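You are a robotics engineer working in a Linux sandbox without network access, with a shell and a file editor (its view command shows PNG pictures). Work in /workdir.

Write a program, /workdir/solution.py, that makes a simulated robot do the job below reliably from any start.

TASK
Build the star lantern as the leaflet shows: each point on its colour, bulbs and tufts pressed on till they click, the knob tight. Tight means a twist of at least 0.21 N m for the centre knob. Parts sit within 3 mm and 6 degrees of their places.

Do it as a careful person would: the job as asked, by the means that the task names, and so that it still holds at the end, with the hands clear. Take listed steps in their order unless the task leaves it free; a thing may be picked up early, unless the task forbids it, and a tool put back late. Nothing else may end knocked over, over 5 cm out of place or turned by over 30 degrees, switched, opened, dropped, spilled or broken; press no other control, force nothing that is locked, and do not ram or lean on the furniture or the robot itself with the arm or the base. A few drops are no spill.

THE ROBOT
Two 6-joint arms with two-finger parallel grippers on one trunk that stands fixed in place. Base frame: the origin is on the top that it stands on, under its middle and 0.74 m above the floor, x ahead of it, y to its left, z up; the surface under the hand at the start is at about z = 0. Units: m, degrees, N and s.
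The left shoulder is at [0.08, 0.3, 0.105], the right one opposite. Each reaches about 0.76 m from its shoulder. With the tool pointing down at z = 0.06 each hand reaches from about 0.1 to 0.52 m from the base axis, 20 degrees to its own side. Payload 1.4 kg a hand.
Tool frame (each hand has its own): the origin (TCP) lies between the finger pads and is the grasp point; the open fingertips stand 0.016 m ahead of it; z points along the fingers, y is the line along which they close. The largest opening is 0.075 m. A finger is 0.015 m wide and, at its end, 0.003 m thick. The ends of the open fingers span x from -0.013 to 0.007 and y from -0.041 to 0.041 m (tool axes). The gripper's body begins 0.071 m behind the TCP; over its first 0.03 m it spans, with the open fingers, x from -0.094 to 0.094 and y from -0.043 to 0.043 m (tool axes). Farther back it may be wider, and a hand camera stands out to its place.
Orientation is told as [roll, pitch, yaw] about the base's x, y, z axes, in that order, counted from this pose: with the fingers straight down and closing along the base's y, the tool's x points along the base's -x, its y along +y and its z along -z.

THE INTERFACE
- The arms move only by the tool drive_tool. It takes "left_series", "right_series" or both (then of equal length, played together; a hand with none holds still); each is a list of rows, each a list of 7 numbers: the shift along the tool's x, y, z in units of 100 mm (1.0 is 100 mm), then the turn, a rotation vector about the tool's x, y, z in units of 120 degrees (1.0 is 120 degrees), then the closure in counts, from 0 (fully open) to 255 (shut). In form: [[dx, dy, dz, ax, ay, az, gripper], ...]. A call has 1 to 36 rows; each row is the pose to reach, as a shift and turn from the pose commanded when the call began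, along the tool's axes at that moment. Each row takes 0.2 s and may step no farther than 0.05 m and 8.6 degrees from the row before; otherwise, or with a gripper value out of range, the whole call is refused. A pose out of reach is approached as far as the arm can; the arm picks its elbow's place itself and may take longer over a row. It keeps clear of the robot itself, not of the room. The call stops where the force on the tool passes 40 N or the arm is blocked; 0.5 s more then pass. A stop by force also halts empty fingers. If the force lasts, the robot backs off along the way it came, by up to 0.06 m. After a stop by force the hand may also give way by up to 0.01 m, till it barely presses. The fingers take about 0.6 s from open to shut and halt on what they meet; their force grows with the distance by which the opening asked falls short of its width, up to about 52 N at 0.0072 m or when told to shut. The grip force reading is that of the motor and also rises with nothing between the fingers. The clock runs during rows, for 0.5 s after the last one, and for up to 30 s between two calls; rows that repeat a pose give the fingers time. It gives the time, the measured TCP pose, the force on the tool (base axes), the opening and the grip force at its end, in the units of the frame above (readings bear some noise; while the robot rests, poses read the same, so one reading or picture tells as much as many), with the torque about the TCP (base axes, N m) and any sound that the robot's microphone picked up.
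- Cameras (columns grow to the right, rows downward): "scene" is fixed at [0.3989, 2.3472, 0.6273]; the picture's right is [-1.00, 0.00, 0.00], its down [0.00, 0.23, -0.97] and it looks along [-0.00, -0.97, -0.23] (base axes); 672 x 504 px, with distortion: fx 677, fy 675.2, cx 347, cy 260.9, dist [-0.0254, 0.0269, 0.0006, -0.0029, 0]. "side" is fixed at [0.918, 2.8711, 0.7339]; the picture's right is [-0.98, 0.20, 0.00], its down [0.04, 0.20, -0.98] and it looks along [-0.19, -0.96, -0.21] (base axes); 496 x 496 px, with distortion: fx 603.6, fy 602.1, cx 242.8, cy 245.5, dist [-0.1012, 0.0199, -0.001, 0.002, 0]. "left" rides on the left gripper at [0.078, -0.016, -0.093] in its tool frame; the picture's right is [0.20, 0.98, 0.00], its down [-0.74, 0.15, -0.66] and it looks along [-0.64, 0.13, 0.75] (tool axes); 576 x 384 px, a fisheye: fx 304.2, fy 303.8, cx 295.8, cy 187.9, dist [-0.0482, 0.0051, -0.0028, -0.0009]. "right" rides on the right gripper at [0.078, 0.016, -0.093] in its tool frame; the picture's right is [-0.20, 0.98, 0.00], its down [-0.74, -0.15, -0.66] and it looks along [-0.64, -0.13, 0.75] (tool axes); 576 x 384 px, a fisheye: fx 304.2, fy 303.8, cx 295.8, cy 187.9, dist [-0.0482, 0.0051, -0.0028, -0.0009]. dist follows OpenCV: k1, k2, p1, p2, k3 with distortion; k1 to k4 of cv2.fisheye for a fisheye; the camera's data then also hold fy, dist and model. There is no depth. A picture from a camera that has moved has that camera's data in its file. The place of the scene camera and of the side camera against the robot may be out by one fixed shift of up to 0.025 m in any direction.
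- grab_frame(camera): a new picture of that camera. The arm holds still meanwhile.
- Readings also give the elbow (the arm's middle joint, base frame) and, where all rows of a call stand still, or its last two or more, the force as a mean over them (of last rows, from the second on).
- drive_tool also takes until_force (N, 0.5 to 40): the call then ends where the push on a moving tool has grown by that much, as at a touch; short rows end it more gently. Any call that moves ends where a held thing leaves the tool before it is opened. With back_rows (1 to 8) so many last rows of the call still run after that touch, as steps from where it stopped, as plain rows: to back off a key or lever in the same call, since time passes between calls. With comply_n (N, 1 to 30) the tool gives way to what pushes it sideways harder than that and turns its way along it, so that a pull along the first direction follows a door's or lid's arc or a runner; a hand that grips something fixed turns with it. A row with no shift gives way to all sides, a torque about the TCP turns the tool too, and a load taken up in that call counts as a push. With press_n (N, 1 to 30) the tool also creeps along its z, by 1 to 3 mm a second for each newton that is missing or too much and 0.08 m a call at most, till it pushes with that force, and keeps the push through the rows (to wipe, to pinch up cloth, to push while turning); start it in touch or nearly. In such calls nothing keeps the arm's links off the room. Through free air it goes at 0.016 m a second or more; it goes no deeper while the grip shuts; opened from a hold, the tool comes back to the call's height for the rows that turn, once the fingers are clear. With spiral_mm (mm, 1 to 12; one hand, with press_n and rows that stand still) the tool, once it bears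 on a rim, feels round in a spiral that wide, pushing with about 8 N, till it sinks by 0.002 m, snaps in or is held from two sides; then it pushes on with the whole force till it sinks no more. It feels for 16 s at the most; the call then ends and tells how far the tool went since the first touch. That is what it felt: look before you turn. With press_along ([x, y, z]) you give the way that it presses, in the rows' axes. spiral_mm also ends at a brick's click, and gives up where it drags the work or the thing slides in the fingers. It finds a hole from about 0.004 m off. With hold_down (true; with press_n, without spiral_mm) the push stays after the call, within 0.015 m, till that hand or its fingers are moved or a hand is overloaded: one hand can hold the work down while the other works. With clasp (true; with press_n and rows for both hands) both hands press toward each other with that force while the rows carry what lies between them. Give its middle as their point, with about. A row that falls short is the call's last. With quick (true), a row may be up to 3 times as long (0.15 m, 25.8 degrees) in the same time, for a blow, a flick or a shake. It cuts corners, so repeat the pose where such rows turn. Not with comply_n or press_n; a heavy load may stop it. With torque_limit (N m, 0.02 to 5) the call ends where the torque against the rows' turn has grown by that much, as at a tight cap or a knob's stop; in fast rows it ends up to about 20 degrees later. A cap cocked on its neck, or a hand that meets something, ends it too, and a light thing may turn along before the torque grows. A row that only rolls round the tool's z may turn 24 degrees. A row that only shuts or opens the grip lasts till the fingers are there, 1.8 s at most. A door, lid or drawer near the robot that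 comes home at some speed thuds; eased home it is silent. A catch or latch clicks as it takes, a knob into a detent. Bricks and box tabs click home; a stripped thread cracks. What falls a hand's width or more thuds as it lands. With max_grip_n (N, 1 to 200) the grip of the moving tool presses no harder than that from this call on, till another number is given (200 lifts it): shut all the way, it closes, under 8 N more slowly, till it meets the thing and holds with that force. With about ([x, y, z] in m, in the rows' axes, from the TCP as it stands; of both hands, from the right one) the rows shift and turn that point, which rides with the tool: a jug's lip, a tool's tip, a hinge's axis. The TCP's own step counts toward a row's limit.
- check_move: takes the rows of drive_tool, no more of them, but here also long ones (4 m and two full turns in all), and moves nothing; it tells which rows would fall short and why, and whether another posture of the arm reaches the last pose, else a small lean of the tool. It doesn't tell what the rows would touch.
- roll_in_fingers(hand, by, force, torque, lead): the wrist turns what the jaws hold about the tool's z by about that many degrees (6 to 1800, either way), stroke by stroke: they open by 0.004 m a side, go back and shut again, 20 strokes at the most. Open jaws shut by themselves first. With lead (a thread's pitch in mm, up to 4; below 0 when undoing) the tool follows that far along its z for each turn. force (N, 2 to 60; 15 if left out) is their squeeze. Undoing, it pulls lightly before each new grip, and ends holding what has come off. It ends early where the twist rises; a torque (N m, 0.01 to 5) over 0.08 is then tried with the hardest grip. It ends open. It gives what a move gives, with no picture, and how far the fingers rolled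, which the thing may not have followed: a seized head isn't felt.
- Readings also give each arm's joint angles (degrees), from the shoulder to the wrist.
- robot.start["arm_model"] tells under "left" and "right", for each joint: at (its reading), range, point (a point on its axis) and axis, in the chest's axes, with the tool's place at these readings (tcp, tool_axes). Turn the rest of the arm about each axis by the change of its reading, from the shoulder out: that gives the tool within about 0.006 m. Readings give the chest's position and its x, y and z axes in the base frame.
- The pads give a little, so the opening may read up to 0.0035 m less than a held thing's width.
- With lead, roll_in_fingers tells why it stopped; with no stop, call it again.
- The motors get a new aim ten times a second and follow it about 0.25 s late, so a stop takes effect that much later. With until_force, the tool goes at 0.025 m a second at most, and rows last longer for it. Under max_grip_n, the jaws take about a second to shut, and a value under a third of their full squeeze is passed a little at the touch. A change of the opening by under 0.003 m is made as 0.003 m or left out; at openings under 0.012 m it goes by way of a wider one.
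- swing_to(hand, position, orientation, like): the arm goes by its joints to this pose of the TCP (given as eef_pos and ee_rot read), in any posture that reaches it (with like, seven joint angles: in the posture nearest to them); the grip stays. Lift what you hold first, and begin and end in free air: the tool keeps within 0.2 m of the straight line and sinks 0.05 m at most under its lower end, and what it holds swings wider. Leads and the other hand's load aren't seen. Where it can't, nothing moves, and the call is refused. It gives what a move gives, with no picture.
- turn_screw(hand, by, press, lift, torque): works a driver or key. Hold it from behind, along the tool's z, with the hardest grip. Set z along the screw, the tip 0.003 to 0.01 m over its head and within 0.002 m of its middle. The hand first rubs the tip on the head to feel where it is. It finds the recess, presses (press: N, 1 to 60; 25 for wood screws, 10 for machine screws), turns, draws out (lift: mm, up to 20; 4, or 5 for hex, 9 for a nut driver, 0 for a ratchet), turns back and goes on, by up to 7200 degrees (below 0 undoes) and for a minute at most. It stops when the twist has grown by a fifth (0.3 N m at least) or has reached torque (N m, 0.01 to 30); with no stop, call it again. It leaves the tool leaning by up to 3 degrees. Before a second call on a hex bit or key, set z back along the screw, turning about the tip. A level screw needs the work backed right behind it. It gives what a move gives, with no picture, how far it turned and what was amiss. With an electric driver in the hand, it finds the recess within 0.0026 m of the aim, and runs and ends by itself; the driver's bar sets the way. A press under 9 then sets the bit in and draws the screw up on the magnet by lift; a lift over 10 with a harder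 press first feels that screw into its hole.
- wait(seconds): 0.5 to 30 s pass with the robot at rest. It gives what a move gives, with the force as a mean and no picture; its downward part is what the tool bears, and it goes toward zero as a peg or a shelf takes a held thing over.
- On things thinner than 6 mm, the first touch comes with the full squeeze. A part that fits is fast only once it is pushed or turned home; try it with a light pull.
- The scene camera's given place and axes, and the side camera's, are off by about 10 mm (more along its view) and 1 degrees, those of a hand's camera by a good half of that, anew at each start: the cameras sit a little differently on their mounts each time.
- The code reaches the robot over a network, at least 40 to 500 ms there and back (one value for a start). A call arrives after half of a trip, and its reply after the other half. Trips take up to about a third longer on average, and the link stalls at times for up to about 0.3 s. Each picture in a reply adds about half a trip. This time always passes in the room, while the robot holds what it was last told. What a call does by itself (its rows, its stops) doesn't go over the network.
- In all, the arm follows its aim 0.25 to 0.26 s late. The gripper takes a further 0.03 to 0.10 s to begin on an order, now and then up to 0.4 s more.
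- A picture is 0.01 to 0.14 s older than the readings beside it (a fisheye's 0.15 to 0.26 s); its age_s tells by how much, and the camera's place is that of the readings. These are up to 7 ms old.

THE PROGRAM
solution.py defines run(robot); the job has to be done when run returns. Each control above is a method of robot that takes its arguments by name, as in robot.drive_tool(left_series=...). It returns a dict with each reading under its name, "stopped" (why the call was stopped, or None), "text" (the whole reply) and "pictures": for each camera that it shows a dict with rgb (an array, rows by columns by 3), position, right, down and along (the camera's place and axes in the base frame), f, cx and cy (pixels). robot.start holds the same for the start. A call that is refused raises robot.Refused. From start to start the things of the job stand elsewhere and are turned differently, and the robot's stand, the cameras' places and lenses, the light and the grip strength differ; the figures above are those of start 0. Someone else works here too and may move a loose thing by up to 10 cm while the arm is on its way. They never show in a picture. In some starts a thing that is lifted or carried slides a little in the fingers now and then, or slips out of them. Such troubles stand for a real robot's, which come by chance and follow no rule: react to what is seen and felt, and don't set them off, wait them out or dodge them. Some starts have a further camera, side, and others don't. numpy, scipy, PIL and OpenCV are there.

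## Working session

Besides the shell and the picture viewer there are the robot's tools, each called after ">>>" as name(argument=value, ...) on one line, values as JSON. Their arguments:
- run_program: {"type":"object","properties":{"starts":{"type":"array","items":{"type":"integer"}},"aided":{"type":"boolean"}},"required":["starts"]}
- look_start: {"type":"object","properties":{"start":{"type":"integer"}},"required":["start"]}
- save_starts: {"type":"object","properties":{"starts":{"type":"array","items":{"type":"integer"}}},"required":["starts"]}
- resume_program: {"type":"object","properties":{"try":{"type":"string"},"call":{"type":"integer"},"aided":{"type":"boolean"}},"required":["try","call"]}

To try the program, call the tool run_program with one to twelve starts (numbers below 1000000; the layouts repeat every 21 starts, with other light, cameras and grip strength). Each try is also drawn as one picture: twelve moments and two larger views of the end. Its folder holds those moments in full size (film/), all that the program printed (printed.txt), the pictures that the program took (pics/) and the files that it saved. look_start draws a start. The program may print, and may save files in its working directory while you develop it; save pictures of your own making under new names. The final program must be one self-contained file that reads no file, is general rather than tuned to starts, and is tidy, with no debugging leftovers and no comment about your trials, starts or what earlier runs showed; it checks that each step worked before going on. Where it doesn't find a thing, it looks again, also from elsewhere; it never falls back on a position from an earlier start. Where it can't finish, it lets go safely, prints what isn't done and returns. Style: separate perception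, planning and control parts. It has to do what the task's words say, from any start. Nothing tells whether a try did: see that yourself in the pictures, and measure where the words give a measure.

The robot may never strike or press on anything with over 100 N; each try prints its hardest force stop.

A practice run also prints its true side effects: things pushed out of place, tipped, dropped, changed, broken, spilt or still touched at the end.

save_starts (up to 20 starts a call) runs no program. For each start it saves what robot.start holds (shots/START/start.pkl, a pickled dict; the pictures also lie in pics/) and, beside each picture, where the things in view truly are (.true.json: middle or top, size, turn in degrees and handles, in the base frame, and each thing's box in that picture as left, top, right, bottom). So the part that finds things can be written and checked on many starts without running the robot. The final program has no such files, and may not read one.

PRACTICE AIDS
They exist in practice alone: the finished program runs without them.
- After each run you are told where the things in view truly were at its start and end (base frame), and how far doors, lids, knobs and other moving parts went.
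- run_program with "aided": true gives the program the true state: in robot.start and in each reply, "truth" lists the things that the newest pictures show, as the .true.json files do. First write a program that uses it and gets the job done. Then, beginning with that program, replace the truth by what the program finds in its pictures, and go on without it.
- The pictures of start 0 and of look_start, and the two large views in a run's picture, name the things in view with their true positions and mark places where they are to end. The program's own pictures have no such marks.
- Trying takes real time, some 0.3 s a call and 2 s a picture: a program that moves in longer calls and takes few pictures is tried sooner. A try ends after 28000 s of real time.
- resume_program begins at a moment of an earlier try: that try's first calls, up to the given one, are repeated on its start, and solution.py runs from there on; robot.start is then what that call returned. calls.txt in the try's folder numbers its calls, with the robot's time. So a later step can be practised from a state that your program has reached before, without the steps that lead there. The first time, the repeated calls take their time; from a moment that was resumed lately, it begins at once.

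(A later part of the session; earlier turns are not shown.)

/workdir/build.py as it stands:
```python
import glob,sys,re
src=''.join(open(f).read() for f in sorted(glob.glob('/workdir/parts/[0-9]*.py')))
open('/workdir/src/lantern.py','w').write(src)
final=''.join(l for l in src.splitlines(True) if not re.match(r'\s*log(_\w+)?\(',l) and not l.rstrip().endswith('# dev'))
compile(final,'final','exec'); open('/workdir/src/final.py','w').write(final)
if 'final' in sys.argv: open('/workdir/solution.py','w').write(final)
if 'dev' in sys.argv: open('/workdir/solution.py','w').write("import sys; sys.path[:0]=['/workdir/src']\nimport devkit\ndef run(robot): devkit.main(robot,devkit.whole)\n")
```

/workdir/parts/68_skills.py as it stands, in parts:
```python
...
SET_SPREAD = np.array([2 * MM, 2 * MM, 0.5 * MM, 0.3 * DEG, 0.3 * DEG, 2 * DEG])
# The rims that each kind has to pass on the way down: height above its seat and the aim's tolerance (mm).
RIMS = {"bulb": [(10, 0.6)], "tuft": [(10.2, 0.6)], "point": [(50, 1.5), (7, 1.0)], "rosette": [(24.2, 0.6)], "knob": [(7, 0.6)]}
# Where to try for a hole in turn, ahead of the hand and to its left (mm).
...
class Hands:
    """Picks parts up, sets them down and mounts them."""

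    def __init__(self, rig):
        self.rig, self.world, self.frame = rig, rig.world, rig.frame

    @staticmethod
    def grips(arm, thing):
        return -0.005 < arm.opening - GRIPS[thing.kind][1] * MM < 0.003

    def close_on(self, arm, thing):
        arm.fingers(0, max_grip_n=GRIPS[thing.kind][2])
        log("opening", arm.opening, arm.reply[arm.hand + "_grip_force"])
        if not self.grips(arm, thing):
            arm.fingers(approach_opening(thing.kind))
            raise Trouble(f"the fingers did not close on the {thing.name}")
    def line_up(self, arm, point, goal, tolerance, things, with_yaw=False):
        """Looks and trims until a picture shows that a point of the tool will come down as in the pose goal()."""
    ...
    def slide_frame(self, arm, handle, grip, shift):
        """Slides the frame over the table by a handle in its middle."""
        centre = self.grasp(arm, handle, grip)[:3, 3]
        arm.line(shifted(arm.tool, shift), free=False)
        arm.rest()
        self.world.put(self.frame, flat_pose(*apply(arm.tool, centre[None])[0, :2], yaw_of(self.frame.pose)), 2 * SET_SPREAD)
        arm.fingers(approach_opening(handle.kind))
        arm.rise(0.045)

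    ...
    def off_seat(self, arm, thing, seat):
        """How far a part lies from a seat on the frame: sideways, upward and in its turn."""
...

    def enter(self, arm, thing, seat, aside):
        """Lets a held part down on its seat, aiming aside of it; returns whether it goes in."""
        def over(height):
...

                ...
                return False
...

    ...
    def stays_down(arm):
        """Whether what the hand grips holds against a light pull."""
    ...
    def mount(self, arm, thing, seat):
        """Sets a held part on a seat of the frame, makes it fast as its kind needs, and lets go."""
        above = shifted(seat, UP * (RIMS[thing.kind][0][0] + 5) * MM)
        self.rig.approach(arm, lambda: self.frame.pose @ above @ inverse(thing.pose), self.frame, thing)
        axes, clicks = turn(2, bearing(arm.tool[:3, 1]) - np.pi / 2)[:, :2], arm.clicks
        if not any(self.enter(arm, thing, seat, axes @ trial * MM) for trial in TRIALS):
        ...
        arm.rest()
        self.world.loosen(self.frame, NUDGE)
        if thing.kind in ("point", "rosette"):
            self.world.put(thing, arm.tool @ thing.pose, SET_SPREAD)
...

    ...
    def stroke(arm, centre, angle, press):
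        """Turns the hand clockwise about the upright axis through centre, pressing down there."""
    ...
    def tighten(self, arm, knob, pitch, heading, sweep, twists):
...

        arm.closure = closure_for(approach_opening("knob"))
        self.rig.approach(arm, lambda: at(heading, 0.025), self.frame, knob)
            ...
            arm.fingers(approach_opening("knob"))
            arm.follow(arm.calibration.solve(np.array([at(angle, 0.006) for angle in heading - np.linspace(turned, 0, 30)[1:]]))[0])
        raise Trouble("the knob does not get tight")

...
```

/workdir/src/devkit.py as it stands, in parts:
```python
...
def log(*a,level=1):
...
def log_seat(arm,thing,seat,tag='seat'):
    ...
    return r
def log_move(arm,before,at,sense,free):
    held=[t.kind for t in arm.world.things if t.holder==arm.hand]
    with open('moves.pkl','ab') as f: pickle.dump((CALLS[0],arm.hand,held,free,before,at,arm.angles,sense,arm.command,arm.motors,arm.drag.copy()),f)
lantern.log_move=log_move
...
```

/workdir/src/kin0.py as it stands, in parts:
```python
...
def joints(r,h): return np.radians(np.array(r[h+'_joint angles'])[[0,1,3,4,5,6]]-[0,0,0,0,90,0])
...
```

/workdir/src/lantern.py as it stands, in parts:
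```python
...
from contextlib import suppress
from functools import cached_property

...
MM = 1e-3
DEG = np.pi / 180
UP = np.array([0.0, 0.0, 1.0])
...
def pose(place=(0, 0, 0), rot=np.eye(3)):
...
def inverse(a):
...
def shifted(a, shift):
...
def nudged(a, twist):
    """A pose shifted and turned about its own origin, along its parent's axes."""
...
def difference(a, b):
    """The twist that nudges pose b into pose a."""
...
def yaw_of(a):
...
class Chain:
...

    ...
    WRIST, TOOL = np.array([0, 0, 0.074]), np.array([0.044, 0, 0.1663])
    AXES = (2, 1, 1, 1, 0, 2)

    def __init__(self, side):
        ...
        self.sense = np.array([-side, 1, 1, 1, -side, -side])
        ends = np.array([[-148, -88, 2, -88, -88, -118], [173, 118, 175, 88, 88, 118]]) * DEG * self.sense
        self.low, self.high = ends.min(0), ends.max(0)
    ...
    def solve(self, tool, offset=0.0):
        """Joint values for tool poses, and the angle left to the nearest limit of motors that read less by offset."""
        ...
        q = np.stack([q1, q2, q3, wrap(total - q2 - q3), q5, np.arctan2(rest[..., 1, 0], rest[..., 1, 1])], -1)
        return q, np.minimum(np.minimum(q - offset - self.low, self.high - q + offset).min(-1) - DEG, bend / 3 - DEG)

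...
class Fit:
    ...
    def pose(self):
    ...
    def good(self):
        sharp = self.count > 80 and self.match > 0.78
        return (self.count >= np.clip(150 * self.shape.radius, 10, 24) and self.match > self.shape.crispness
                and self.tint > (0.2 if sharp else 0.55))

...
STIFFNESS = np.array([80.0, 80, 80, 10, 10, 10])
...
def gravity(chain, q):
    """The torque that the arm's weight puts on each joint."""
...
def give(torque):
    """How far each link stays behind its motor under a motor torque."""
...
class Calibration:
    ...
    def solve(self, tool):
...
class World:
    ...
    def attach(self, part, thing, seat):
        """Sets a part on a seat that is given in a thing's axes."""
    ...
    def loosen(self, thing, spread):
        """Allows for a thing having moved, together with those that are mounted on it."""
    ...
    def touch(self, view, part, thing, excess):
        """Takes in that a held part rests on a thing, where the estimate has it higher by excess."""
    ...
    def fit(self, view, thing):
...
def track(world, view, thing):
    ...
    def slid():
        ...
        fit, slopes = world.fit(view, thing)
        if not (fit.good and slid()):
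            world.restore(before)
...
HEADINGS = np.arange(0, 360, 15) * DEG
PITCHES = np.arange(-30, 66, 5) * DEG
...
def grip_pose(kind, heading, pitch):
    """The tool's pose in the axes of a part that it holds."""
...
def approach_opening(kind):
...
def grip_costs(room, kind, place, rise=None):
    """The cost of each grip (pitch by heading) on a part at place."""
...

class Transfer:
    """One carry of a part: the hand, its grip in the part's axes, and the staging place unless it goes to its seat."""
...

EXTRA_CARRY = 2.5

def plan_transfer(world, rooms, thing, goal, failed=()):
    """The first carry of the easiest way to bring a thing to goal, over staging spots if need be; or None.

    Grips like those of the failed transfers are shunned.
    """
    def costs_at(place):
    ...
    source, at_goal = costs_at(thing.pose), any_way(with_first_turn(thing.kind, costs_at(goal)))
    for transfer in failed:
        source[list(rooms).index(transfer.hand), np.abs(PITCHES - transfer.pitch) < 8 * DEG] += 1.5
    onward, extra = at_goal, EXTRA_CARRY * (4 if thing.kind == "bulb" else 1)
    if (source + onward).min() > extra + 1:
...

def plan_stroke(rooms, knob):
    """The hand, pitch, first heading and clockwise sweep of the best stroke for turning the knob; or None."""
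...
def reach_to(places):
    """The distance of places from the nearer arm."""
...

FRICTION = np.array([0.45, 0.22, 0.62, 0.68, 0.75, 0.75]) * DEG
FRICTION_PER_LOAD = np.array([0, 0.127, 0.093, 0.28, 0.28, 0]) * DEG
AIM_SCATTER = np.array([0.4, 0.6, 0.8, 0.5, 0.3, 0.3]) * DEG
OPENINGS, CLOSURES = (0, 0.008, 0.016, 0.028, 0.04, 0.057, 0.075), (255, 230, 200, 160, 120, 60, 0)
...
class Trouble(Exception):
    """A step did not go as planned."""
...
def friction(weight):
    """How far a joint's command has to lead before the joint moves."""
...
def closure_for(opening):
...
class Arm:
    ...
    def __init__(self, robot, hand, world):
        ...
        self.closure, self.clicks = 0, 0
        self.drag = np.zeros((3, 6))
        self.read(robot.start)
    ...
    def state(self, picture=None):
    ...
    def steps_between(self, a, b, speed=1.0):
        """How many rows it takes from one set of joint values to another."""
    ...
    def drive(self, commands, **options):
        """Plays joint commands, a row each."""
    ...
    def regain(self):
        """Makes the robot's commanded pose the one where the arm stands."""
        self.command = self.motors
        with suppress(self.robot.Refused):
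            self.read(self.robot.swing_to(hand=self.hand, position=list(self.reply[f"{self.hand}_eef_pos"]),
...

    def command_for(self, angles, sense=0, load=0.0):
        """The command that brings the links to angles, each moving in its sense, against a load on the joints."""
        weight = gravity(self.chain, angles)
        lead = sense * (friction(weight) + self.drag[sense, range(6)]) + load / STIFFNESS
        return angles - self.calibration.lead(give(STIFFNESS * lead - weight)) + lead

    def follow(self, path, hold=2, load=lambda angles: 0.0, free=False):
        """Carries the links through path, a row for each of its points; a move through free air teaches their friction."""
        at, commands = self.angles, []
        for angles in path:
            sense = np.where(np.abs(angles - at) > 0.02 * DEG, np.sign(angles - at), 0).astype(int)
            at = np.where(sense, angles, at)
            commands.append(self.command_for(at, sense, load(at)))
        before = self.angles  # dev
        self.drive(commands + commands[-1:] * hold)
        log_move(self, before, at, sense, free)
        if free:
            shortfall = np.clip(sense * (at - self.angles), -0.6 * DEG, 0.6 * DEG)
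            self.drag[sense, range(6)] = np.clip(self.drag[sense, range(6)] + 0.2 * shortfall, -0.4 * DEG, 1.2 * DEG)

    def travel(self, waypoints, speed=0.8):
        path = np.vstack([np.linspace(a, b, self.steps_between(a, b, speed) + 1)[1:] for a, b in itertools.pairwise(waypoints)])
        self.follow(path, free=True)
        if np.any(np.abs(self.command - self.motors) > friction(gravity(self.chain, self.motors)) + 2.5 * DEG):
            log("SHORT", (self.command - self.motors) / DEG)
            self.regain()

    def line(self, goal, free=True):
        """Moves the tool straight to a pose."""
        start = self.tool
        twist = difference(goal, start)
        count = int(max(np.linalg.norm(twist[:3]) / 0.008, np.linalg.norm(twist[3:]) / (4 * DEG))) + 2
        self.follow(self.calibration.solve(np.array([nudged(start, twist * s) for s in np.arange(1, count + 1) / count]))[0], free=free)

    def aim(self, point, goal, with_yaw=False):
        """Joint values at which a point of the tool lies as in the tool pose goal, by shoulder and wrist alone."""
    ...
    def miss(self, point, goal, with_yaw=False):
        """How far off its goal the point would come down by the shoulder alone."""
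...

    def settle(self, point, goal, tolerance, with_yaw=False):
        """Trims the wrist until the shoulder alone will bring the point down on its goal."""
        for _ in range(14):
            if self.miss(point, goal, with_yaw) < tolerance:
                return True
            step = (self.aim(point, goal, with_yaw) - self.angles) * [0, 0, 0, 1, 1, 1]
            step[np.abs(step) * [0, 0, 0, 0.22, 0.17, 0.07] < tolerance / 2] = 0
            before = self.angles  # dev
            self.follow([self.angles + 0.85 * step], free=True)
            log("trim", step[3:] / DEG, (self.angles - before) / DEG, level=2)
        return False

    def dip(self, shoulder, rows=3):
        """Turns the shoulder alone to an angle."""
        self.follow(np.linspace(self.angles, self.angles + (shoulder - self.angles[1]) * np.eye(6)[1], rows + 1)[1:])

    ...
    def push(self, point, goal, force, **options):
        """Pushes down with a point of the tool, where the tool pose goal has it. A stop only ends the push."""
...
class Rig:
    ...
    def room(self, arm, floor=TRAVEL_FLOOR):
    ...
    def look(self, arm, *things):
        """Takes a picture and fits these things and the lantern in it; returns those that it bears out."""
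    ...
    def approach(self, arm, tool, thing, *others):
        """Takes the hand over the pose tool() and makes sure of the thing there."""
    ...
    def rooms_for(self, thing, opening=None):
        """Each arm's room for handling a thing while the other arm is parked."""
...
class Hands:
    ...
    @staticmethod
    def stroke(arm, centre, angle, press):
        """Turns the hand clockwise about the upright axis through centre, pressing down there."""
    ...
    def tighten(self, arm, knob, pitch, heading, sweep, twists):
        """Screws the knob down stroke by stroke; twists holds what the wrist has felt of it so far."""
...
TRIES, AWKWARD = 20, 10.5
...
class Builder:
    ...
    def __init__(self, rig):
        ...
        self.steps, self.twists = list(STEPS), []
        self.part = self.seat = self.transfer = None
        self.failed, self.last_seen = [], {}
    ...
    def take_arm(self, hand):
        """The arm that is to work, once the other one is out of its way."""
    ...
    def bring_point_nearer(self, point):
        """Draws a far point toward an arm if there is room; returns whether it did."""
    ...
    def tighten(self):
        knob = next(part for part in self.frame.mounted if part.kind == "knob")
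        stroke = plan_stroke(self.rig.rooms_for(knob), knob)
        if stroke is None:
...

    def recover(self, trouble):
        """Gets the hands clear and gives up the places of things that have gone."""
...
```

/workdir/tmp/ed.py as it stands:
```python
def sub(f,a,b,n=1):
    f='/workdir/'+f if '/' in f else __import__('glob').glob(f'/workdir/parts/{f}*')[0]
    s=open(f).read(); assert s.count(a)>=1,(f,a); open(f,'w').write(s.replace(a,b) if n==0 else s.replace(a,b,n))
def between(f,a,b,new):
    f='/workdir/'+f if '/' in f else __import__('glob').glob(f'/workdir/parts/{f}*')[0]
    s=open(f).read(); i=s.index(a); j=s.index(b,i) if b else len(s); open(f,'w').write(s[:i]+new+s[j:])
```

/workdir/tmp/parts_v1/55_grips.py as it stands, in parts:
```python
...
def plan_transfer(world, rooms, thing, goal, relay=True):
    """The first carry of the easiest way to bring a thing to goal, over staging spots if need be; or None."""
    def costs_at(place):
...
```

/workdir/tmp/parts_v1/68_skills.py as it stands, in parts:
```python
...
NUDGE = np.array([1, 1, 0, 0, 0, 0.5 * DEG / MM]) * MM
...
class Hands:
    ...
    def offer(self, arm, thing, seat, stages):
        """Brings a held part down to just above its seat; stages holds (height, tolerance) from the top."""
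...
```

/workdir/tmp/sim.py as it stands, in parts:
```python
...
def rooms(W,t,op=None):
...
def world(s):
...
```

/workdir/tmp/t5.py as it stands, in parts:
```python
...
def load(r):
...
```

View /workdir/tmp/a.png

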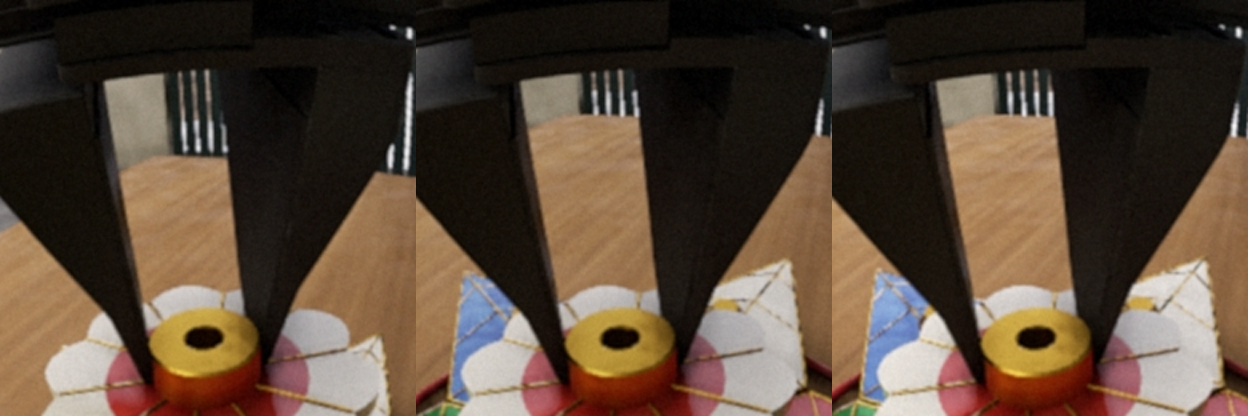

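```bash
cd /workdir && python tmp/z.py 030_start1 "[245,246,247,248,250]" "(170,110,240)" 5 300; ls runs/030_start1/pics/*.png | sed 's/.*\///' | sort -n | head -6
```

```text
000_left.png
000_right.png
000_scene.png
000_side.png
001_left.png
002_right.png
```

View /workdir/tmp/a.png

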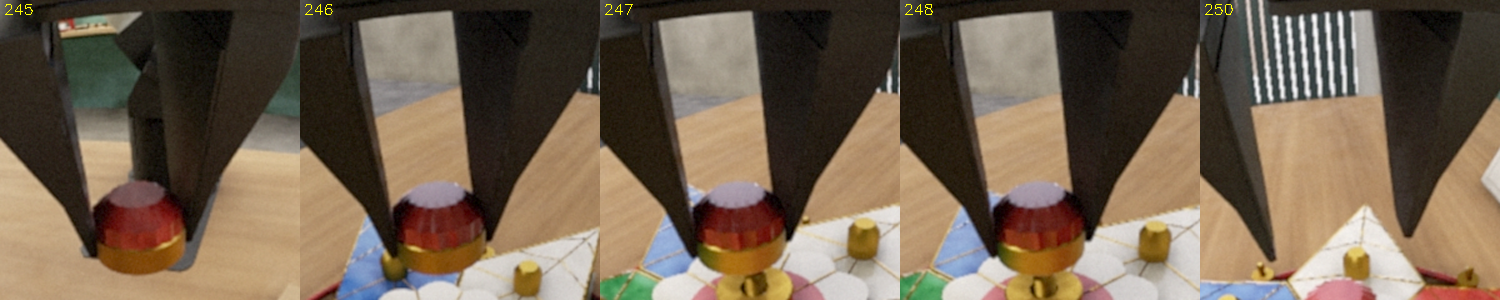

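```bash
cd /workdir && grep "==\|find frame" runs/030_start9/log.txt | cut -c1-110; cat tmp/sim.py
```

```text
   find frame 1 views  True
  == slide left [ 0.53 -0.02] [-10. 110.   0.] @55
   find frame 1 views [array([0.52, 0.07])] True
  == slide left [0.52 0.07] [ 10. 110.   0.] @71
   find frame 1 views [array([0.52, 0.17])] True
  == slide left [0.52 0.17] [-20. 110.   0.] @86
   find frame 1 views [array([0.5 , 0.27])] True
  == bulb left cost 1.60 pitch 15 [0.28 0.17]  @101
  == bulb left cost 1.60 pitch 15 [0.24 0.18]  @145
  == bulb left cost 1.70 pitch 20 [0.32 0.16]  @177
  == slide left [0.5  0.27] [-30.  20.   0.] @210
   find frame 1 views [array([0.49, 0.28])] True
  == bulb left cost 1.70 pitch 10 [0.2  0.19]  @225
  == bulb left cost 2.50 pitch 5 [0.16 0.2 ]  @267
  == yellow point left cost 2.50 pitch 0 [ 0.31 -0.05]  @299
  == draw left [0.76 0.  ] [-120.   45.    0.] @333
  == red point left cost 6.80 pitch 50 [0.65 0.05] [ 0.29 -0.04] @345
  == red point left cost 1.10 pitch 15 [ 0.29 -0.04]  @368
  == white point left cost 0.50 pitch 15 [ 0.19 -0.05]  @405
  == blue point left cost 8.70 pitch 65 [0.75 0.17] [ 0.38 -0.04] @495
  == blue point left cost 0.70 pitch 25 [ 0.39 -0.04]  @515
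  == draw right [ 0.76 -0.11] [-90.   0.   0.] @542
  == green point right cost 6.50 pitch 55 [ 0.68 -0.11] [ 0.29 -0.04] @555
  == green point left cost 0.30 pitch 15 [ 0.29 -0.04]  @576
  == rosette left cost 0.80 pitch 10 [ 0.07 -0.13]  @607
  == knob left cost 2.50 pitch 15 [0.08 0.15]  @748
  == tighten left [ 10.  90. 195.] @782
  == tuft left cost 0.70 pitch 10 [0.22 0.05]  @951
  == tuft left cost 0.80 pitch 15 [0.14 0.06]  @986
  == tuft left cost 1.20 pitch 25 [0.28 0.09]  @1027
  == tuft left cost 1.40 pitch 25 [0.33 0.05]  @1059
  == tuft left cost 1.80 pitch 0 [ 0.11 -0.02]  @1111
import sys; sys.path[:0]=['/workdir/src']
from devkit import *
def rooms(W,t,op=None):
    return {h:Room(W,h,op or approach_opening(t.kind),arm_balls(CHAINS[o],PARKED,hand_balls(CHAINS[o].side,0,True)),None,[t]) for h,o in (('left','right'),('right','left'))}
def world(s):
    W=true_world(s); fr=[t for t in W.things if t.kind=='frame'][0]; W.things[-2].pose=fr.pose@pose([.2,0,0])
    for t in W.things: t.home=None if t.pose is None else t.pose[:3,3]
    return W,fr
def simulate(W,fr,steps=STEPS):
    out=[]; free={n:list(v) for n,v in SEATS.items()}; last={}
    for name in steps:
        if name=='tightening':
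            st=plan_stroke(rooms(W,t),t); out.append('T XXX' if st is None else f'T {st[0][0]}{st[1]/DEG:.0f}/{st[3]/DEG:.0f}'); continue
        txt=name[:3]
        sh=plan_frame_shift(W,fr)
        if sh is not None:
            h=[fr,*(p for p in fr.mounted if p.kind in('rosette','knob'))][-1]; pl=plan_slide(rooms(W,h),h.kind,h.pose,sh)
            if pl: W.put(fr,shifted(fr.pose,sh),np.zeros(6))
            txt+=f' SLIDE{(sh[:2]*100).round().astype(int).tolist()}{"" if pl else "XXX"}->{reach_to(fr.pose[:3,3]):.2f}'
        c=[t for t in W.things if t.name==name and t not in fr.mounted]
        if not c:
            if name not in last: last[name]=pose([.12,.05*(name=='knob')+.1*(name=='bulb'),0])
            t=Thing(name,globals()[name+'_shape']()); t.pose=last[name]; t.home=t.pose[:3,3]; t.slot=slice(60,66); W.things.append(t)
        else: t=c[0]
        last[name]=t.pose
        free[name].sort(key=lambda s:reach_to((fr.pose@s)[:3,3])); seat=free[name].pop(0); goal=fr.pose@seat
        for _ in range(5):
            tr=plan_transfer(W,rooms(W,t),t,goal)
            if t.kind=='point' and (tr is None or tr.cost>AWKWARD):
                pl=plan_draw(nearer_places(W,rooms(W,t),t),rooms(W,t,.002),t)
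                if pl: t.pose=shifted(t.pose,pl[3]); txt+=f' DRAW{pl[0][0]}{(pl[3][:2]*100).round().tolist()}'; continue
            if tr is None: txt+=' XXX'; break
            txt+=f' {tr.hand[0]}{tr.pitch/DEG:.0f}/{tr.cost:.0f}'
            if tr.staging is None: break
            t.pose=tr.staging
        W.attach(t,fr,seat); out.append(txt)
    return '|'.join(out).replace('bul ','').replace('tuf ','')
if __name__=='__main__':
  for s in sys.argv[1:] or map(str,range(21)):
    t0=time.time(); W,fr=world(int(s.split(':')[0]))
    if ':' in s: fr.pose=shifted(fr.pose,np.r_[eval(s.split(':')[1]),0])
    print(s,simulate(W,fr),f'{time.time()-t0:.0f}s')
```

```bash
cd /workdir/tmp && python - <<'E'
from ed import *
sub('40','''        sharp = self.count > 80 and self.match > 0.78
        return (self.count >= np.clip(150 * self.shape.radius, 10, 24) and self.match > self.shape.crispness
                and self.tint > (0.2 if sharp else 0.55))''','''        sharp = self.count >= 25 and self.match > 0.75
        return (self.count >= np.clip(150 * self.shape.radius, 10, 24) and self.match > self.shape.crispness
                and self.tint > (0.18 if sharp else 0.55))''')
sub('45','if not (fit.good and slid()):','if not (fit.good and slid() and fit.match > max(0.7, first.match - 0.03)):')
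sub('10','''        ends = np.array([[-148, -88, 2, -88, -88, -118], [173, 118, 175, 88, 88, 118]]) * DEG * self.sense''','''        ends = np.array([[-148, -88, 2, -88, -88, -118], [173, 118, 175, 88, 88, 118]]) * DEG * self.sense''')
sub('10','''        return q, np.minimum(np.minimum(q - offset - self.low, self.high - q + offset).min(-1) - DEG, bend / 3 - DEG)''',
'''        return q, np.minimum((np.minimum(q - offset - self.low, self.high - q + offset) - self.RESERVE).min(-1), bend / 3 - DEG)''')
sub('10','''    AXES = (2, 1, 1, 1, 0, 2)
''','''    AXES, RESERVE = (2, 1, 1, 1, 0, 2), np.array([1, 1, 1, 3.5, 1, 1]) * DEG
''')
sub('60','''FRICTION = np.array([0.45, 0.22, 0.62, 0.68, 0.75, 0.75]) * DEG
FRICTION_PER_LOAD = np.array([0, 0.127, 0.093, 0.28, 0.28, 0]) * DEG
''','''FRICTION = np.array([0.35, 0.24, 0.53, 0.65, 0.75, 0.75]) * DEG
FRICTION_PER_LOAD = np.array([0, 0.138, 0.08, 0.27, 0.28, 0]) * DEG
SAG = np.array([0, 0.06, 0.02, 0.025, 0, 0])
''')
between('60','    def command_for(','    def aim(','''    def command_for(self, angles, sense=0, load=0.0):
        """The command that brings the links to angles, each moving in its sense, against a load on the joints."""
        weight = gravity(self.chain, angles)
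        lead = sense * friction(weight) + self.learnt[sense, range(6)] + (load - SAG * weight) / STIFFNESS
        return angles - self.calibration.lead(give(STIFFNESS * lead - weight)) + lead

    def follow(self, path, hold=2, load=lambda angles: 0.0):
        """Carries the links through path, a row for each of its points; returns the sense of their last steps."""
        at, commands = self.angles, []
        for angles in path:
            sense = np.where(np.abs(angles - at) > 0.02 * DEG, np.sign(angles - at), 0).astype(int)
            at = np.where(sense, angles, at)
            commands.append(self.command_for(at, sense, load(at)))
        before = self.angles  # dev
        self.drive(commands + commands[-1:] * hold)
        log_move(self, before, at, sense)
        return sense

    def travel(self, waypoints, speed=0.8):
        self.learnt[0] = 0
        self.follow(np.vstack([np.linspace(a, b, self.steps_between(a, b, speed) + 1)[1:] for a, b in itertools.pairwise(waypoints)]))
        if np.any(np.abs(self.command - self.motors) > friction(gravity(self.chain, self.motors)) + 2.5 * DEG):
            log("SHORT", (self.command - self.motors) / DEG)
            self.regain()

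    def line(self, goal):
        """Moves the tool straight to a pose."""
        start = self.tool
        twist = difference(goal, start)
        count = int(max(np.linalg.norm(twist[:3]) / 0.008, np.linalg.norm(twist[3:]) / (4 * DEG))) + 2
        self.follow(self.calibration.solve(np.array([nudged(start, twist * s) for s in np.arange(1, count + 1) / count]))[0])

''')
between('60','    def settle(','    def dip(','''    def settle(self, point, goal, tolerance, with_yaw=False):
        """Trims the wrist until the shoulder alone will bring the point down on its goal; learns what each joint needs."""
        for _ in range(14):
            if self.miss(point, goal, with_yaw) < tolerance:
                return
            step = (self.aim(point, goal, with_yaw) - self.angles) * [0, 0, 0, 1, 1, 1]
            step[np.abs(step) * [0, 0, 0, 0.22, 0.17, 0.07] < tolerance / 2] = 0
            before = self.angles  # dev
            target = self.angles + 0.85 * step
            sense = self.follow([target])
            error = np.where(sense, 0.2 * np.clip(target - self.angles, -0.6 * DEG, 0.6 * DEG), 0.7 * (target - self.angles))
            self.learnt[sense, range(6)] = np.clip(self.learnt[sense, range(6)] + error, -2 * DEG, 2 * DEG)
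            log("trim", step[3:] / DEG, (self.angles - before) / DEG, self.learnt[:, 2:5].ravel() / DEG, level=2)

''')
sub('60','self.drag = np.zeros((3, 6))','self.learnt = np.zeros((3, 6))')
sub('60','''        self.command = self.motors
        with''','''        self.command, self.learnt[0] = self.motors, 0
        with''')
sub('68',', free=False)',')',0)
sub('68','''# The rims that each kind has to pass on the way down: height above its seat and the aim's tolerance (mm).
RIMS = {"bulb": [(10, 0.6)], "tuft": [(10.2, 0.6)], "point": [(50, 1.5), (7, 1.0)], "rosette": [(24.2, 0.6)], "knob": [(7, 0.6)]}''',
'''# The rim that each kind has to pass on the way down: its height above the seat, and the aim's tolerance.
RIMS = {kind: np.array(sizes) * MM for kind, sizes in
        {"bulb": (10, 0.6), "tuft": (10.2, 0.6), "point": (7, 1.0), "rosette": (24.2, 0.6), "knob": (7, 0.6)}.items()}
BESIDE, OVER_POINTS = 0.01, 0.056''')
between('68','    def enter(','    @staticmethod\n    def stays_down','''    def sink(self, arm, point, seat):
        """Lowers a point between its neighbours, outward of its seat where there is more room."""
        def over(height):
            return self.frame.pose @ seat @ pose([BESIDE, 0, height]) @ inverse(point.pose)

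        self.rig.approach(arm, lambda: over(OVER_POINTS), self.frame, point)
        arm.line(over(OVER_POINTS))
        self.line_up(arm, lambda: point.pose[:3, 3], lambda: over(OVER_POINTS - 0.005), 0.003, [self.frame, point], True)
        arm.line(over(0.014))
        self.rig.look(arm, point)
        if self.off_seat(arm, point, seat)[1] > 0.024:
            raise Trouble(f"the {point.name} catches on the way down")

    def enter(self, arm, thing, seat, aside):
        """Lets a held part down on its seat, aiming aside of it; returns whether it goes in."""
        def over(height):
            return shifted(self.frame.pose @ seat @ inverse(thing.pose), aside + UP * height)

        rim, tolerance = RIMS[thing.kind]
        arm.line(over(rim + 0.005))
        if self.off_seat(arm, thing, seat)[1] > rim + 0.015:
            raise Trouble(f"something is in the way of the {thing.name}")
        self.line_up(arm, lambda: thing.pose[:3, 3], lambda: over(rim - MM), tolerance, [self.frame, thing], not thing.shape.round)
        tip = thing.pose[:3, 3]
        arm.dip(arm.aim(tip, over(rim - 0.003))[1])
        log_seat(arm, thing, self.frame.pose @ seat, "dipped")
        arm.follow(np.linspace(arm.angles, arm.aim(tip, over(0)), 4)[1:])
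        arm.push(tip, over(0), 4)
        sideways, height, _ = self.off_seat(arm, thing, seat)
        if height < -0.004 or sideways > 0.008:
            raise Trouble(f"the {thing.name} has come down beside its seat")
        if thing.kind == "knob":
            self.stroke(arm, (arm.tool @ thing.pose)[:3, 3], 45 * DEG, 6)
            return self.stays_down(arm)
        if abs(height - rim) < 0.0045 and thing.shape.round:
            self.world.touch(arm.state(), thing, self.frame, height - rim)
        return height < max(rim / 2, rim - 0.006)

''')
sub('68','''        above = shifted(seat, UP * (RIMS[thing.kind][0][0] + 5) * MM)
        self.rig.approach(arm, lambda: self.frame.pose @ above @ inverse(thing.pose), self.frame, thing)
''','''        if thing.kind == "point":
            self.sink(arm, thing, seat)
        else:
            above = shifted(seat, UP * (RIMS[thing.kind][0] + 0.005))
            self.rig.approach(arm, lambda: self.frame.pose @ above @ inverse(thing.pose), self.frame, thing)
''')
between('68','        arm.closure = closure_for(approach_opening("knob"))','            self.world.loosen(self.frame, NUDGE)\n            self.line_up','''        turned = sweep / 2
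        arm.closure = closure_for(approach_opening("knob"))
        self.rig.approach(arm, lambda: at(heading - turned, 0.012), self.frame, knob)
        arm.line(at(heading - turned, 0.006))
        for _ in range(int(2700 * DEG / sweep)):
            arm.follow(arm.calibration.solve(np.array([at(angle, 0.006) for angle in heading - np.linspace(turned, 0, 30)[1:]]))[0])
''')
sub('68','''            arm.follow(arm.calibration.solve(np.array([at(angle, 0.006) for angle in heading - np.linspace(turned, 0, 30)[1:]]))[0])
        raise''','        raise')
sub('src/devkit.py','def log_move(arm,before,at,sense,free):','def log_move(arm,before,at,sense):\n    free=sys._getframe(2).f_code.co_name')
sub('src/devkit.py','arm.drag.copy()','arm.learnt.copy()')
E
sed -n '/def tighten/,/def back_off/p' ../parts/68_skills.py
```

```text
    def tighten(self, arm, knob, pitch, heading, sweep, twists):
        """Screws the knob down stroke by stroke; twists holds what the wrist has felt of it so far."""
        def at(angle, height):
            return pose(knob.pose[:3, 3] + UP * height) @ grip_pose("knob", angle, pitch)

        turned = sweep / 2
        arm.closure = closure_for(approach_opening("knob"))
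        self.rig.approach(arm, lambda: at(heading - turned, 0.012), self.frame, knob)
        arm.line(at(heading - turned, 0.006))
        for _ in range(int(2700 * DEG / sweep)):
            arm.follow(arm.calibration.solve(np.array([at(angle, 0.006) for angle in heading - np.linspace(turned, 0, 30)[1:]]))[0])
            self.world.loosen(self.frame, NUDGE)
            self.line_up(arm, lambda: PAD, lambda: at(heading, 0), 0.001, [self.frame, knob])
            arm.dip(arm.aim(PAD, at(heading, 0.002))[1])
            self.close_on(arm, knob)
            count = len(twists)  # dev
            turned, tight = self.turn_knob(arm, knob, sweep, twists)
            log("knob", round(turned / DEG), (inverse(self.frame.pose) @ knob.pose)[:3, 3] * 1000, yaw_of(self.frame.pose) / DEG, np.array(twists[count:]))
            lowered = shifted(knob.seat, -UP * THREAD_PITCH * turned / (2 * np.pi))
            self.world.attach(knob, self.frame, max(lowered, SEATS["knob"][0], key=lambda seat: seat[2, 3]))
            arm.rest()
            if tight:
                self.world.loosen(knob, np.r_[0, 0, 2 * MM, 0, 0, 0])
                if self.release(arm, knob) and self.off_seat(arm, knob, SEATS["knob"][0])[1] > 0.003:
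                    raise Trouble("the knob binds before it is down")
                return
            arm.fingers(approach_opening("knob"))
        raise Trouble("the knob does not get tight")

    def back_off(self, arm):
```

```bash
cd /workdir/tmp && python - <<'E'
from ed import *
between('55','class Transfer:','EXTRA_CARRY =','''@dataclass(eq=False)
class Transfer:
    """One carry of a part: the hand, its grip in the part's axes, and the staging place unless it goes to its seat."""

    hand: str
    pitch: float
    grip: np.ndarray
    staging: np.ndarray | None
    cost: float


@dataclass
class Stroke:
    """How a hand turns the knob: from a heading, clockwise by sweep."""

    hand: str
    pitch: float
    heading: float
    sweep: float


def shunned(hand, failed):
    """Extra costs, by pitch, of grips like those of the plans that have failed."""
    return sum((1.5 * (np.abs(PITCHES - plan.pitch) < 8 * DEG) for plan in failed if plan and plan.hand == hand), 0 * PITCHES)


''')
sub('55','''    """The first carry of the easiest way to bring a thing to goal, over staging spots if need be; or None.

    Grips like those of the failed transfers are shunned.
    """''','''    """The first carry of the easiest way to bring a thing to goal, over staging spots if need be; or None."""''')
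sub('55','''    for transfer in failed:
        source[list(rooms).index(transfer.hand), np.abs(PITCHES - transfer.pitch) < 8 * DEG] += 1.5
''','''    source += np.array([shunned(hand, failed) for hand in rooms])[..., None]
''')
between('55','def plan_stroke(',None,'''def plan_stroke(rooms, knob, failed=()):
    """The best stroke for turning the knob; or None."""
    offers = []
    for hand, room in rooms.items():
        costs = grip_costs(room, knob.kind, pose(knob.pose[:3, 3]), rise=0.015)
        for pitch, row, extra in zip(PITCHES, costs, shunned(hand, failed)):
            for first, heading in enumerate(HEADINGS):
                run = list(itertools.takewhile(lambda cost: cost < 6.5, np.roll(row[::-1], first + 1)[:14]))
                if len(run) > 2:
                    offers.append((len(run) - 1.5 * (np.mean(run) + extra), Stroke(hand, pitch, heading, (len(run) - 1) * HEADINGS[1])))
    return max(offers, key=lambda offer: offer[0], default=(0, None))[1]
''')
sub('10','from functools','from dataclasses import dataclass\nfrom functools')
sub('68','def tighten(self, arm, knob, pitch, heading, sweep, twists):','def tighten(self, arm, knob, stroke, twists):')
sub('68','''@ grip_pose("knob", angle, pitch)

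        turned = sweep / 2
''','''@ grip_pose("knob", angle, stroke.pitch)

        heading, sweep, turned = stroke.heading, stroke.sweep, stroke.sweep / 2
''')
sub('68','def stroke(arm, centre','def twist(arm, centre'); sub('68','self.stroke(arm','self.twist(arm',0)
sub('70','self.transfer','self.plan',0)
between('70','        stroke = plan_stroke(','    def recover','''        self.plan = plan_stroke(self.rig.rooms_for(knob), knob, self.failed)
        if self.plan is None:
            raise Trouble("no hand can turn the knob")
        log("== tighten", self.plan.hand, np.array([self.plan.pitch, self.plan.heading, self.plan.sweep]) / DEG)
        self.hands.tighten(self.take_arm(self.plan.hand), knob, self.plan, self.twists)

''')
sub('70','''        if not gone and self.plan:
''','''        if not gone:
''')
sub('70','''(self.plan is None or self.plan.cost > AWKWARD) and self.bring_point_nearer(self.part):
            return''','''(self.plan is None or self.plan.cost > AWKWARD + 2 * len(self.failed)):
            if self.bring_point_nearer(self.part):
                return''')
sub('tmp/sim.py',"f'T {st[0][0]}{st[1]/DEG:.0f}/{st[3]/DEG:.0f}'","f'T {st.hand[0]}{st.pitch/DEG:.0f}/{st.sweep/DEG:.0f}'")
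E
cd .. && python build.py && (python tmp/sim.py 0 1 2 3 4 5 6 7 8 9 10 > tmp/s1.txt & python tmp/sim.py 11 12 13 14 15 16 17 18 19 20 > tmp/s2.txt; wait; cat tmp/s1.txt tmp/s2.txt | sed 's/ l/ /g')
cat > solution.py <<'E'
def run(robot):
    h='left'
    print(robot.start[h+'_eef_pos'],robot.start[h+'_opening'])
    r=robot.drive_tool(left_series=[[0,0,-0.18*min(i+1,3)/3,0,0,0,255] for i in range(5)]); print(r[h+'_eef_pos'])
    r=robot.drive_tool(left_series=[[0,0,0,0,0,0,115]]*6); print(r[h+'_eef_pos'],r['text'][-200:])
    r=robot.grab_frame(camera=h)
    r=robot.drive_tool(left_series=[[0,0,-0.1*(i+1),0,0,0,115] for i in range(5)])
    r=robot.grab_frame(camera=h)
E
```

```text
0 10/2|l10/2|l10/2|l15/2|l20/2|yel 20/1|red 35/2|whi 25/1|blu 25/1|gre 55/8 15/1|ros 45/3|kno 20/2|T 20/150|l15/1|l10/1|l15/1|l25/1|l30/3 11s
1 r15/2|r20/2|l25/2|r30/2|r35/2|yel r20/1|red SLIDE[-4, -2]->0.47 DRAWr[-9.0, -5.0] r55/8 r20/0|whi r30/3|blu 65/10 35/2|gre r65/10 r20/1|ros r15/1|kno r20/2|T r30/135|r15/1|r10/1|l15/1|r20/1|l45/6 26s
2 10/2|l10/2|l15/2|l20/2|l30/3|yel 20/1|red 40/2|whi 25/1|blu 25/1|gre 60/9 20/1|ros 50/4|kno 20/2|T 20/150|l15/1|l10/1|l15/1|l20/1|l30/3 14s
3 10/2|l15/2|l15/2|l20/2|l25/4|yel 20/1|red 40/3|whi 20/1|blu 25/1|gre 65/10 20/2|ros 50/4|kno 30/3|T 20/150|l10/1|l10/1|l15/1|l20/1|l40/4 24s
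4 5/2|l10/2|r35/3|l15/2|l20/3|yel 20/1|red 40/3|whi 25/1|blu 20/1|gre 60/8 15/1|ros 35/1|kno 20/3|T 20/150|l15/1|l10/1|l20/1|l20/1|l40/5 26s
5 10/2|l15/2|l15/2|l10/2|l10/2|yel 20/1|red 15/0|whi 35/2|blu 10/1|gre 25/4 10/1|ros 35/2|kno XXX|T 10/195|l10/1|l15/1|l15/1|l15/1|l15/1 20s
6 15/1|l15/1|l10/2|l20/2|l25/3|yel 30/2|red 40/3|whi 20/1|blu 20/1|gre 60/9 15/1|ros 40/2|kno XXX|T 20/150|l15/1|l15/1|l15/1|l20/1|l30/3 17s
7 10/2|l10/2|l15/2|l15/2|l20/2|yel 20/1|red 35/2|whi 25/1|blu 30/2|gre 60/8 20/1|ros 40/2|kno XXX|T 10/180|l15/1|l10/1|l15/1|l20/1|l30/3 12s
8 10/2|l15/2|l15/2|l15/2|l20/3|yel 20/1|red 35/2|whi 30/1|blu 25/1|gre 55/9 20/2|ros 45/2|kno XXX|T 10/195|l15/1|l10/1|l15/1|l15/1|l25/1 14s
9 25/2|l25/2|r35/2|l35/3|r40/3|yel r25/1|red DRAWl[-8.0, 10.0] 55/8 r30/1|whi 15/5 r45/3|blu DRAWl[-8.0, 3.0] 50/8 40/3|gre DRAWr[-5.0, -2.0] DRAWr[-2.0, -2.0] r60/10 30/1|ros 35/2|kno 40/5|T r50/120|r15/1|SLIDE[-7, -1]->0.49 15/1|l15/1|r20/2|l40/4 50s
10 5/1|l10/1|l10/1|l10/1|l10/1|yel 15/1|red 15/0|whi 20/0|blu 15/1|gre 20/4 10/1|ros 25/1|kno 15/1|T 10/195|l5/5|l10/1|l10/1|l10/1|l15/1 18s
11 r40/3|l10/3|l15/2|l20/2|l25/2|yel 25/1|red 40/3|whi 25/1|blu 15/0|gre 55/8 15/1|ros 35/1|kno XXX|T 20/135|l15/1|l10/1|l20/1|l25/1|XXX 31s
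12 10/2|l10/2|l15/2|l20/2|l25/3|yel 20/1|red 40/2|whi 35/2|blu 15/1|gre 55/8 15/1|ros 25/1|kno XXX|T 25/150|l15/1|l10/1|l15/1|l25/2|l40/5 29s
13 15/2|l10/2|l15/2|l15/2|l20/3|yel 25/2|red 35/2|whi 20/0|blu 25/1|gre 55/8 15/1|ros 40/2|kno XXX|T 10/195|l15/1|l10/1|l10/1|l15/1|l20/1 15s
14 10/1|l10/1|l10/1|l10/1|l10/1|yel 15/1|red 15/0|whi 15/0|blu 15/1|gre 25/5 10/1|ros 30/1|kno 15/2|T 10/195|l5/3|l10/1|l10/1|l10/1|l10/1 11s
15 10/2|l15/2|l15/2|l20/2|l20/2|yel 20/1|red 40/3|whi 40/2|blu 30/2|gre 55/8 20/2|ros 20/1|kno 20/2|T 20/150|l15/1|l10/1|l20/1|l20/1|l40/4 17s
16 20/2|r30/2|l15/2|l25/3|r40/3|yel r20/0|red DRAWr[-9.0, -6.0] r55/8 r25/1|whi 45/3|blu DRAWl[-8.0, 3.0] 60/7|gre r65/9 25/1|ros r25/3|kno r25/2|T r30/120|r15/1|SLIDE[-7, -1]->0.44 r15/1|l15/1|r15/1|l30/3 24s
17 10/2|l10/2|l10/2|l10/2|l15/2|yel 25/1|red 35/2|whi 25/1|blu 20/1|gre 55/8 15/1|ros 35/1|kno 15/2|T 5/195|l15/1|l10/1|l15/1|l15/1|l25/2 8s
18 10/2|l10/2|l15/2|l20/2|l20/3|yel 20/1|red 35/2|whi 25/1|blu 15/0|gre 50/7 15/1|ros 45/2|kno XXX|T 20/150|l15/1|l10/1|l15/1|l20/1|l40/5 25s
19 r30/2|r25/2|r20/2|r30/3|r30/3|yel r20/0|red DRAWr[-8.0, -6.0] r60/8 r25/1|whi 15/4 r35/1|blu 55/9 40/2|gre r60/9 25/1|ros r25/2|kno r25/4|T r30/120|r30/1|r15/1|SLIDE[-8, -2]->0.42 15/1|r15/1|r30/3 35s
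20 10/1|l10/1|l10/1|l15/1|l20/1|yel 20/1|red 35/2|whi 25/1|blu 20/1|gre 45/7 15/1|ros r0/4 15/0|kno 20/2|T 15/165|l15/1|l10/1|l15/1|l20/1|r30/8 30/3 31s
```

>>> resume_program(try="030_start9", call=650)

```text
start 9: the program ran to its end; ended at 1122 s after 5 calls; force stops 0; side effects: none; picture: runs/031_start9/film.png
truly, at the start (base frame, m): star frame middle [0.536, -0.028, 0.039], turned 177.0 degrees; red star point middle [0.791, 0.003, 0.032], turned 4.0 degrees; yellow star point middle [0.321, -0.068, 0.032], turned -93.0 degrees; green star point middle [0.789, -0.109, 0.032], turned 4.0 degrees; blue star point middle [0.781, 0.17, 0.032], turned -15.0 degrees; white star point middle [0.203, -0.065, 0.032], turned -81.0 degrees; centre rosette middle [0.078, -0.133, 0.009], turned 175.0 degrees; lantern bulb middle [0.328, 0.162, 0.022], turned 166.0 degrees; lantern bulb middle [0.287, 0.173, 0.022], turned 166.0 degrees; lantern bulb middle [0.246, 0.183, 0.022], turned 166.0 degrees; tinsel tuft middle [0.336, 0.053, 0.014], turned 164.0 degrees; tinsel tuft middle [0.285, 0.086, 0.014], turned 161.0 degrees; tinsel tuft middle [0.233, 0.048, 0.014], turned -172.0 degrees; tinsel tuft middle [0.121, -0.022, 0.014], turned -179.0 degrees; tinsel tuft middle [0.153, 0.059, 0.014], turned -156.0 degrees; lantern leaflet middle [0.55, -0.314, 0.133], turned -180.0 degrees
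truly, at the end (base frame, m): star frame middle [0.491, 0.279, 0.039], turned 128.0 degrees; red star point middle [0.428, 0.231, 0.038], turned -142.0 degrees; yellow star point middle [0.425, 0.331, 0.038], turned 145.0 degrees; green star point middle [0.519, 0.365, 0.038], turned 74.0 degrees; blue star point middle [0.581, 0.287, 0.038], turned 2.0 degrees; white star point middle [0.526, 0.203, 0.038], turned -70.0 degrees; centre rosette middle [0.496, 0.283, 0.062], turned -57.0 degrees; lantern bulb middle [0.562, 0.286, 0.03], turned -163.0 degrees; tinsel tuft middle [0.336, 0.053, 0.014], turned 164.0 degrees; tinsel tuft middle [0.285, 0.086, 0.014], turned 161.0 degrees; tinsel tuft middle [0.233, 0.048, 0.014], turned -172.0 degrees; tinsel tuft middle [0.121, -0.022, 0.014], turned -179.0 degrees; tinsel tuft middle [0.153, 0.059, 0.014], turned -156.0 degrees; bulb block middle [0.246, 0.182, 0.008], turned 165.0 degrees; lantern leaflet middle [0.55, -0.314, 0.133], turned -180.0 degrees
[0.4981, 0.2827, 0.0937] 0.0263
[0.4977, 0.2826, 0.0952]
[0.4975, 0.2825, 0.0954] _elbow: [-0.0752, -0.2981, 0.3189]
left joints allow a turn about the tool's z of: [130.0, -100.0]
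chest position: [-0.0001, 0.0, 0.105]
chest axes: [[1.0, 0.0, 0.0], [0.0, 1.0, 0.0], [0.0, 0.0, 1.0]]
```

```bash
cd /workdir; cat > tmp/t6.py <<'E'
import sys; sys.path[:0]=['/workdir/src','/workdir/tmp']
from sim import *
for s in (11,20,1,4,12,18,0):
    W,fr=world(s); print(s,fr.pose[:2,3],yaw_of(fr.pose)/DEG,reach_to(fr.pose[:3,3]))
    for t in W.things:
        if t.kind=='point': W.attach(t,fr,SEATS[t.name][0])
    t=[t for t in W.things if t.kind=='tuft'][0]
    for seat in SEATS['tuft']:
        out=[]
        for h,r in rooms(W,t).items():
            c=grip_costs(r,'tuft',fr.pose@seat); i=np.unravel_index(c.argmin(),c.shape); out.append(f'{h[0]} {c.min():.1f} p{PITCHES[i[0]]/DEG:.0f} h{HEADINGS[i[1]]/DEG:.0f}')
        print('   ',(fr.pose@seat)[:2,3],out)
E
python tmp/t6.py
```

```text
11 [0.48 0.15] -47.0 0.4444559754257922
    [0.61 0.12] ['l 4.5 p45 h45', 'r inf p-30 h0']
    [0.54 0.27] ['l 0.5 p20 h300', 'r inf p-30 h0']
    [0.39 0.25] ['l 0.4 p15 h225', 'r 2.7 p45 h300']
    [0.36 0.09] ['l 0.3 p10 h120', 'r 0.5 p20 h210']
    [0.49 0.01] ['l 0.6 p25 h45', 'r 0.7 p30 h120']
20 [0.45 0.14] -45.0 0.42112620695651753
    [0.58 0.12] ['l 1.8 p30 h330', 'r inf p-30 h0']
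    [0.51 0.26] ['l 0.4 p15 h300', 'r inf p-30 h0']
    [0.36 0.24] ['l 0.4 p15 h210', 'r 2.1 p40 h300']
    [0.33 0.08] ['l 0.3 p10 h120', 'r 0.4 p20 h210']
    [0.47 0.01] ['l 0.6 p20 h45', 'r 0.6 p25 h120']
1 [ 0.51 -0.06] -89.00000000000001 0.5106071759494226
    [ 0.59 -0.17] ['l inf p-30 h0', 'r 1.0 p30 h75']
    [ 0.64 -0.01] ['l 5.0 p50 h300', 'r inf p-30 h0']
    [0.51 0.08] ['l 0.5 p20 h240', 'r 1.2 p35 h300']
    [ 0.38 -0.02] ['l 0.4 p15 h150', 'r 0.4 p15 h240']
    [ 0.43 -0.17] ['l 1.6 p40 h60', 'r 0.4 p15 h150']
4 [0.48 0.18] -47.0 0.441540244805249
    [0.62 0.15] ['l 4.0 p40 h45', 'r inf p-30 h0']
    [0.55 0.3 ] ['l 0.5 p20 h300', 'r inf p-30 h0']
    [0.39 0.28] ['l 0.3 p15 h225', 'r 4.6 p50 h300']
    [0.36 0.12] ['l 0.3 p10 h120', 'r 0.6 p25 h210']
    [0.5  0.04] ['l 0.6 p25 h60', 'r 0.9 p35 h120']
12 [0.47 0.15] -40.99999999999999 0.4387972315571242
    [0.61 0.14] ['l 2.3 p30 h330', 'r inf p-30 h0']
    [0.52 0.27] ['l 0.4 p15 h285', 'r inf p-30 h0']
    [0.37 0.24] ['l 0.3 p15 h210', 'r 2.5 p45 h300']
    [0.36 0.08] ['l 0.4 p10 h120', 'r 0.5 p20 h195']
    [0.5  0.02] ['l 0.6 p25 h45', 'r 0.8 p30 h120']
18 [0.47 0.17] -45.0 0.4299749254485849
    [0.6  0.15] ['l 2.0 p30 h15', 'r inf p-30 h0']
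    [0.53 0.29] ['l 0.4 p20 h300', 'r inf p-30 h0']
    [0.37 0.26] ['l 0.4 p15 h225', 'r 3.5 p50 h300']
    [0.35 0.11] ['l 0.3 p10 h120', 'r 0.5 p20 h210']
    [0.49 0.04] ['l 0.6 p25 h60', 'r 0.7 p30 h120']
0 [0.47 0.17] -38.99999999999999 0.4274645696971761
    [0.6  0.16] ['l 1.8 p30 h330', 'r inf p-30 h0']
    [0.51 0.29] ['l 0.4 p15 h285', 'r inf p-30 h0']
    [0.36 0.25] ['l 0.3 p15 h210', 'r 2.7 p45 h300']
    [0.35 0.09] ['l 0.4 p10 h120', 'r 0.5 p20 h195']
    [0.5  0.04] ['l 0.6 p25 h45', 'r 0.8 p30 h120']
```

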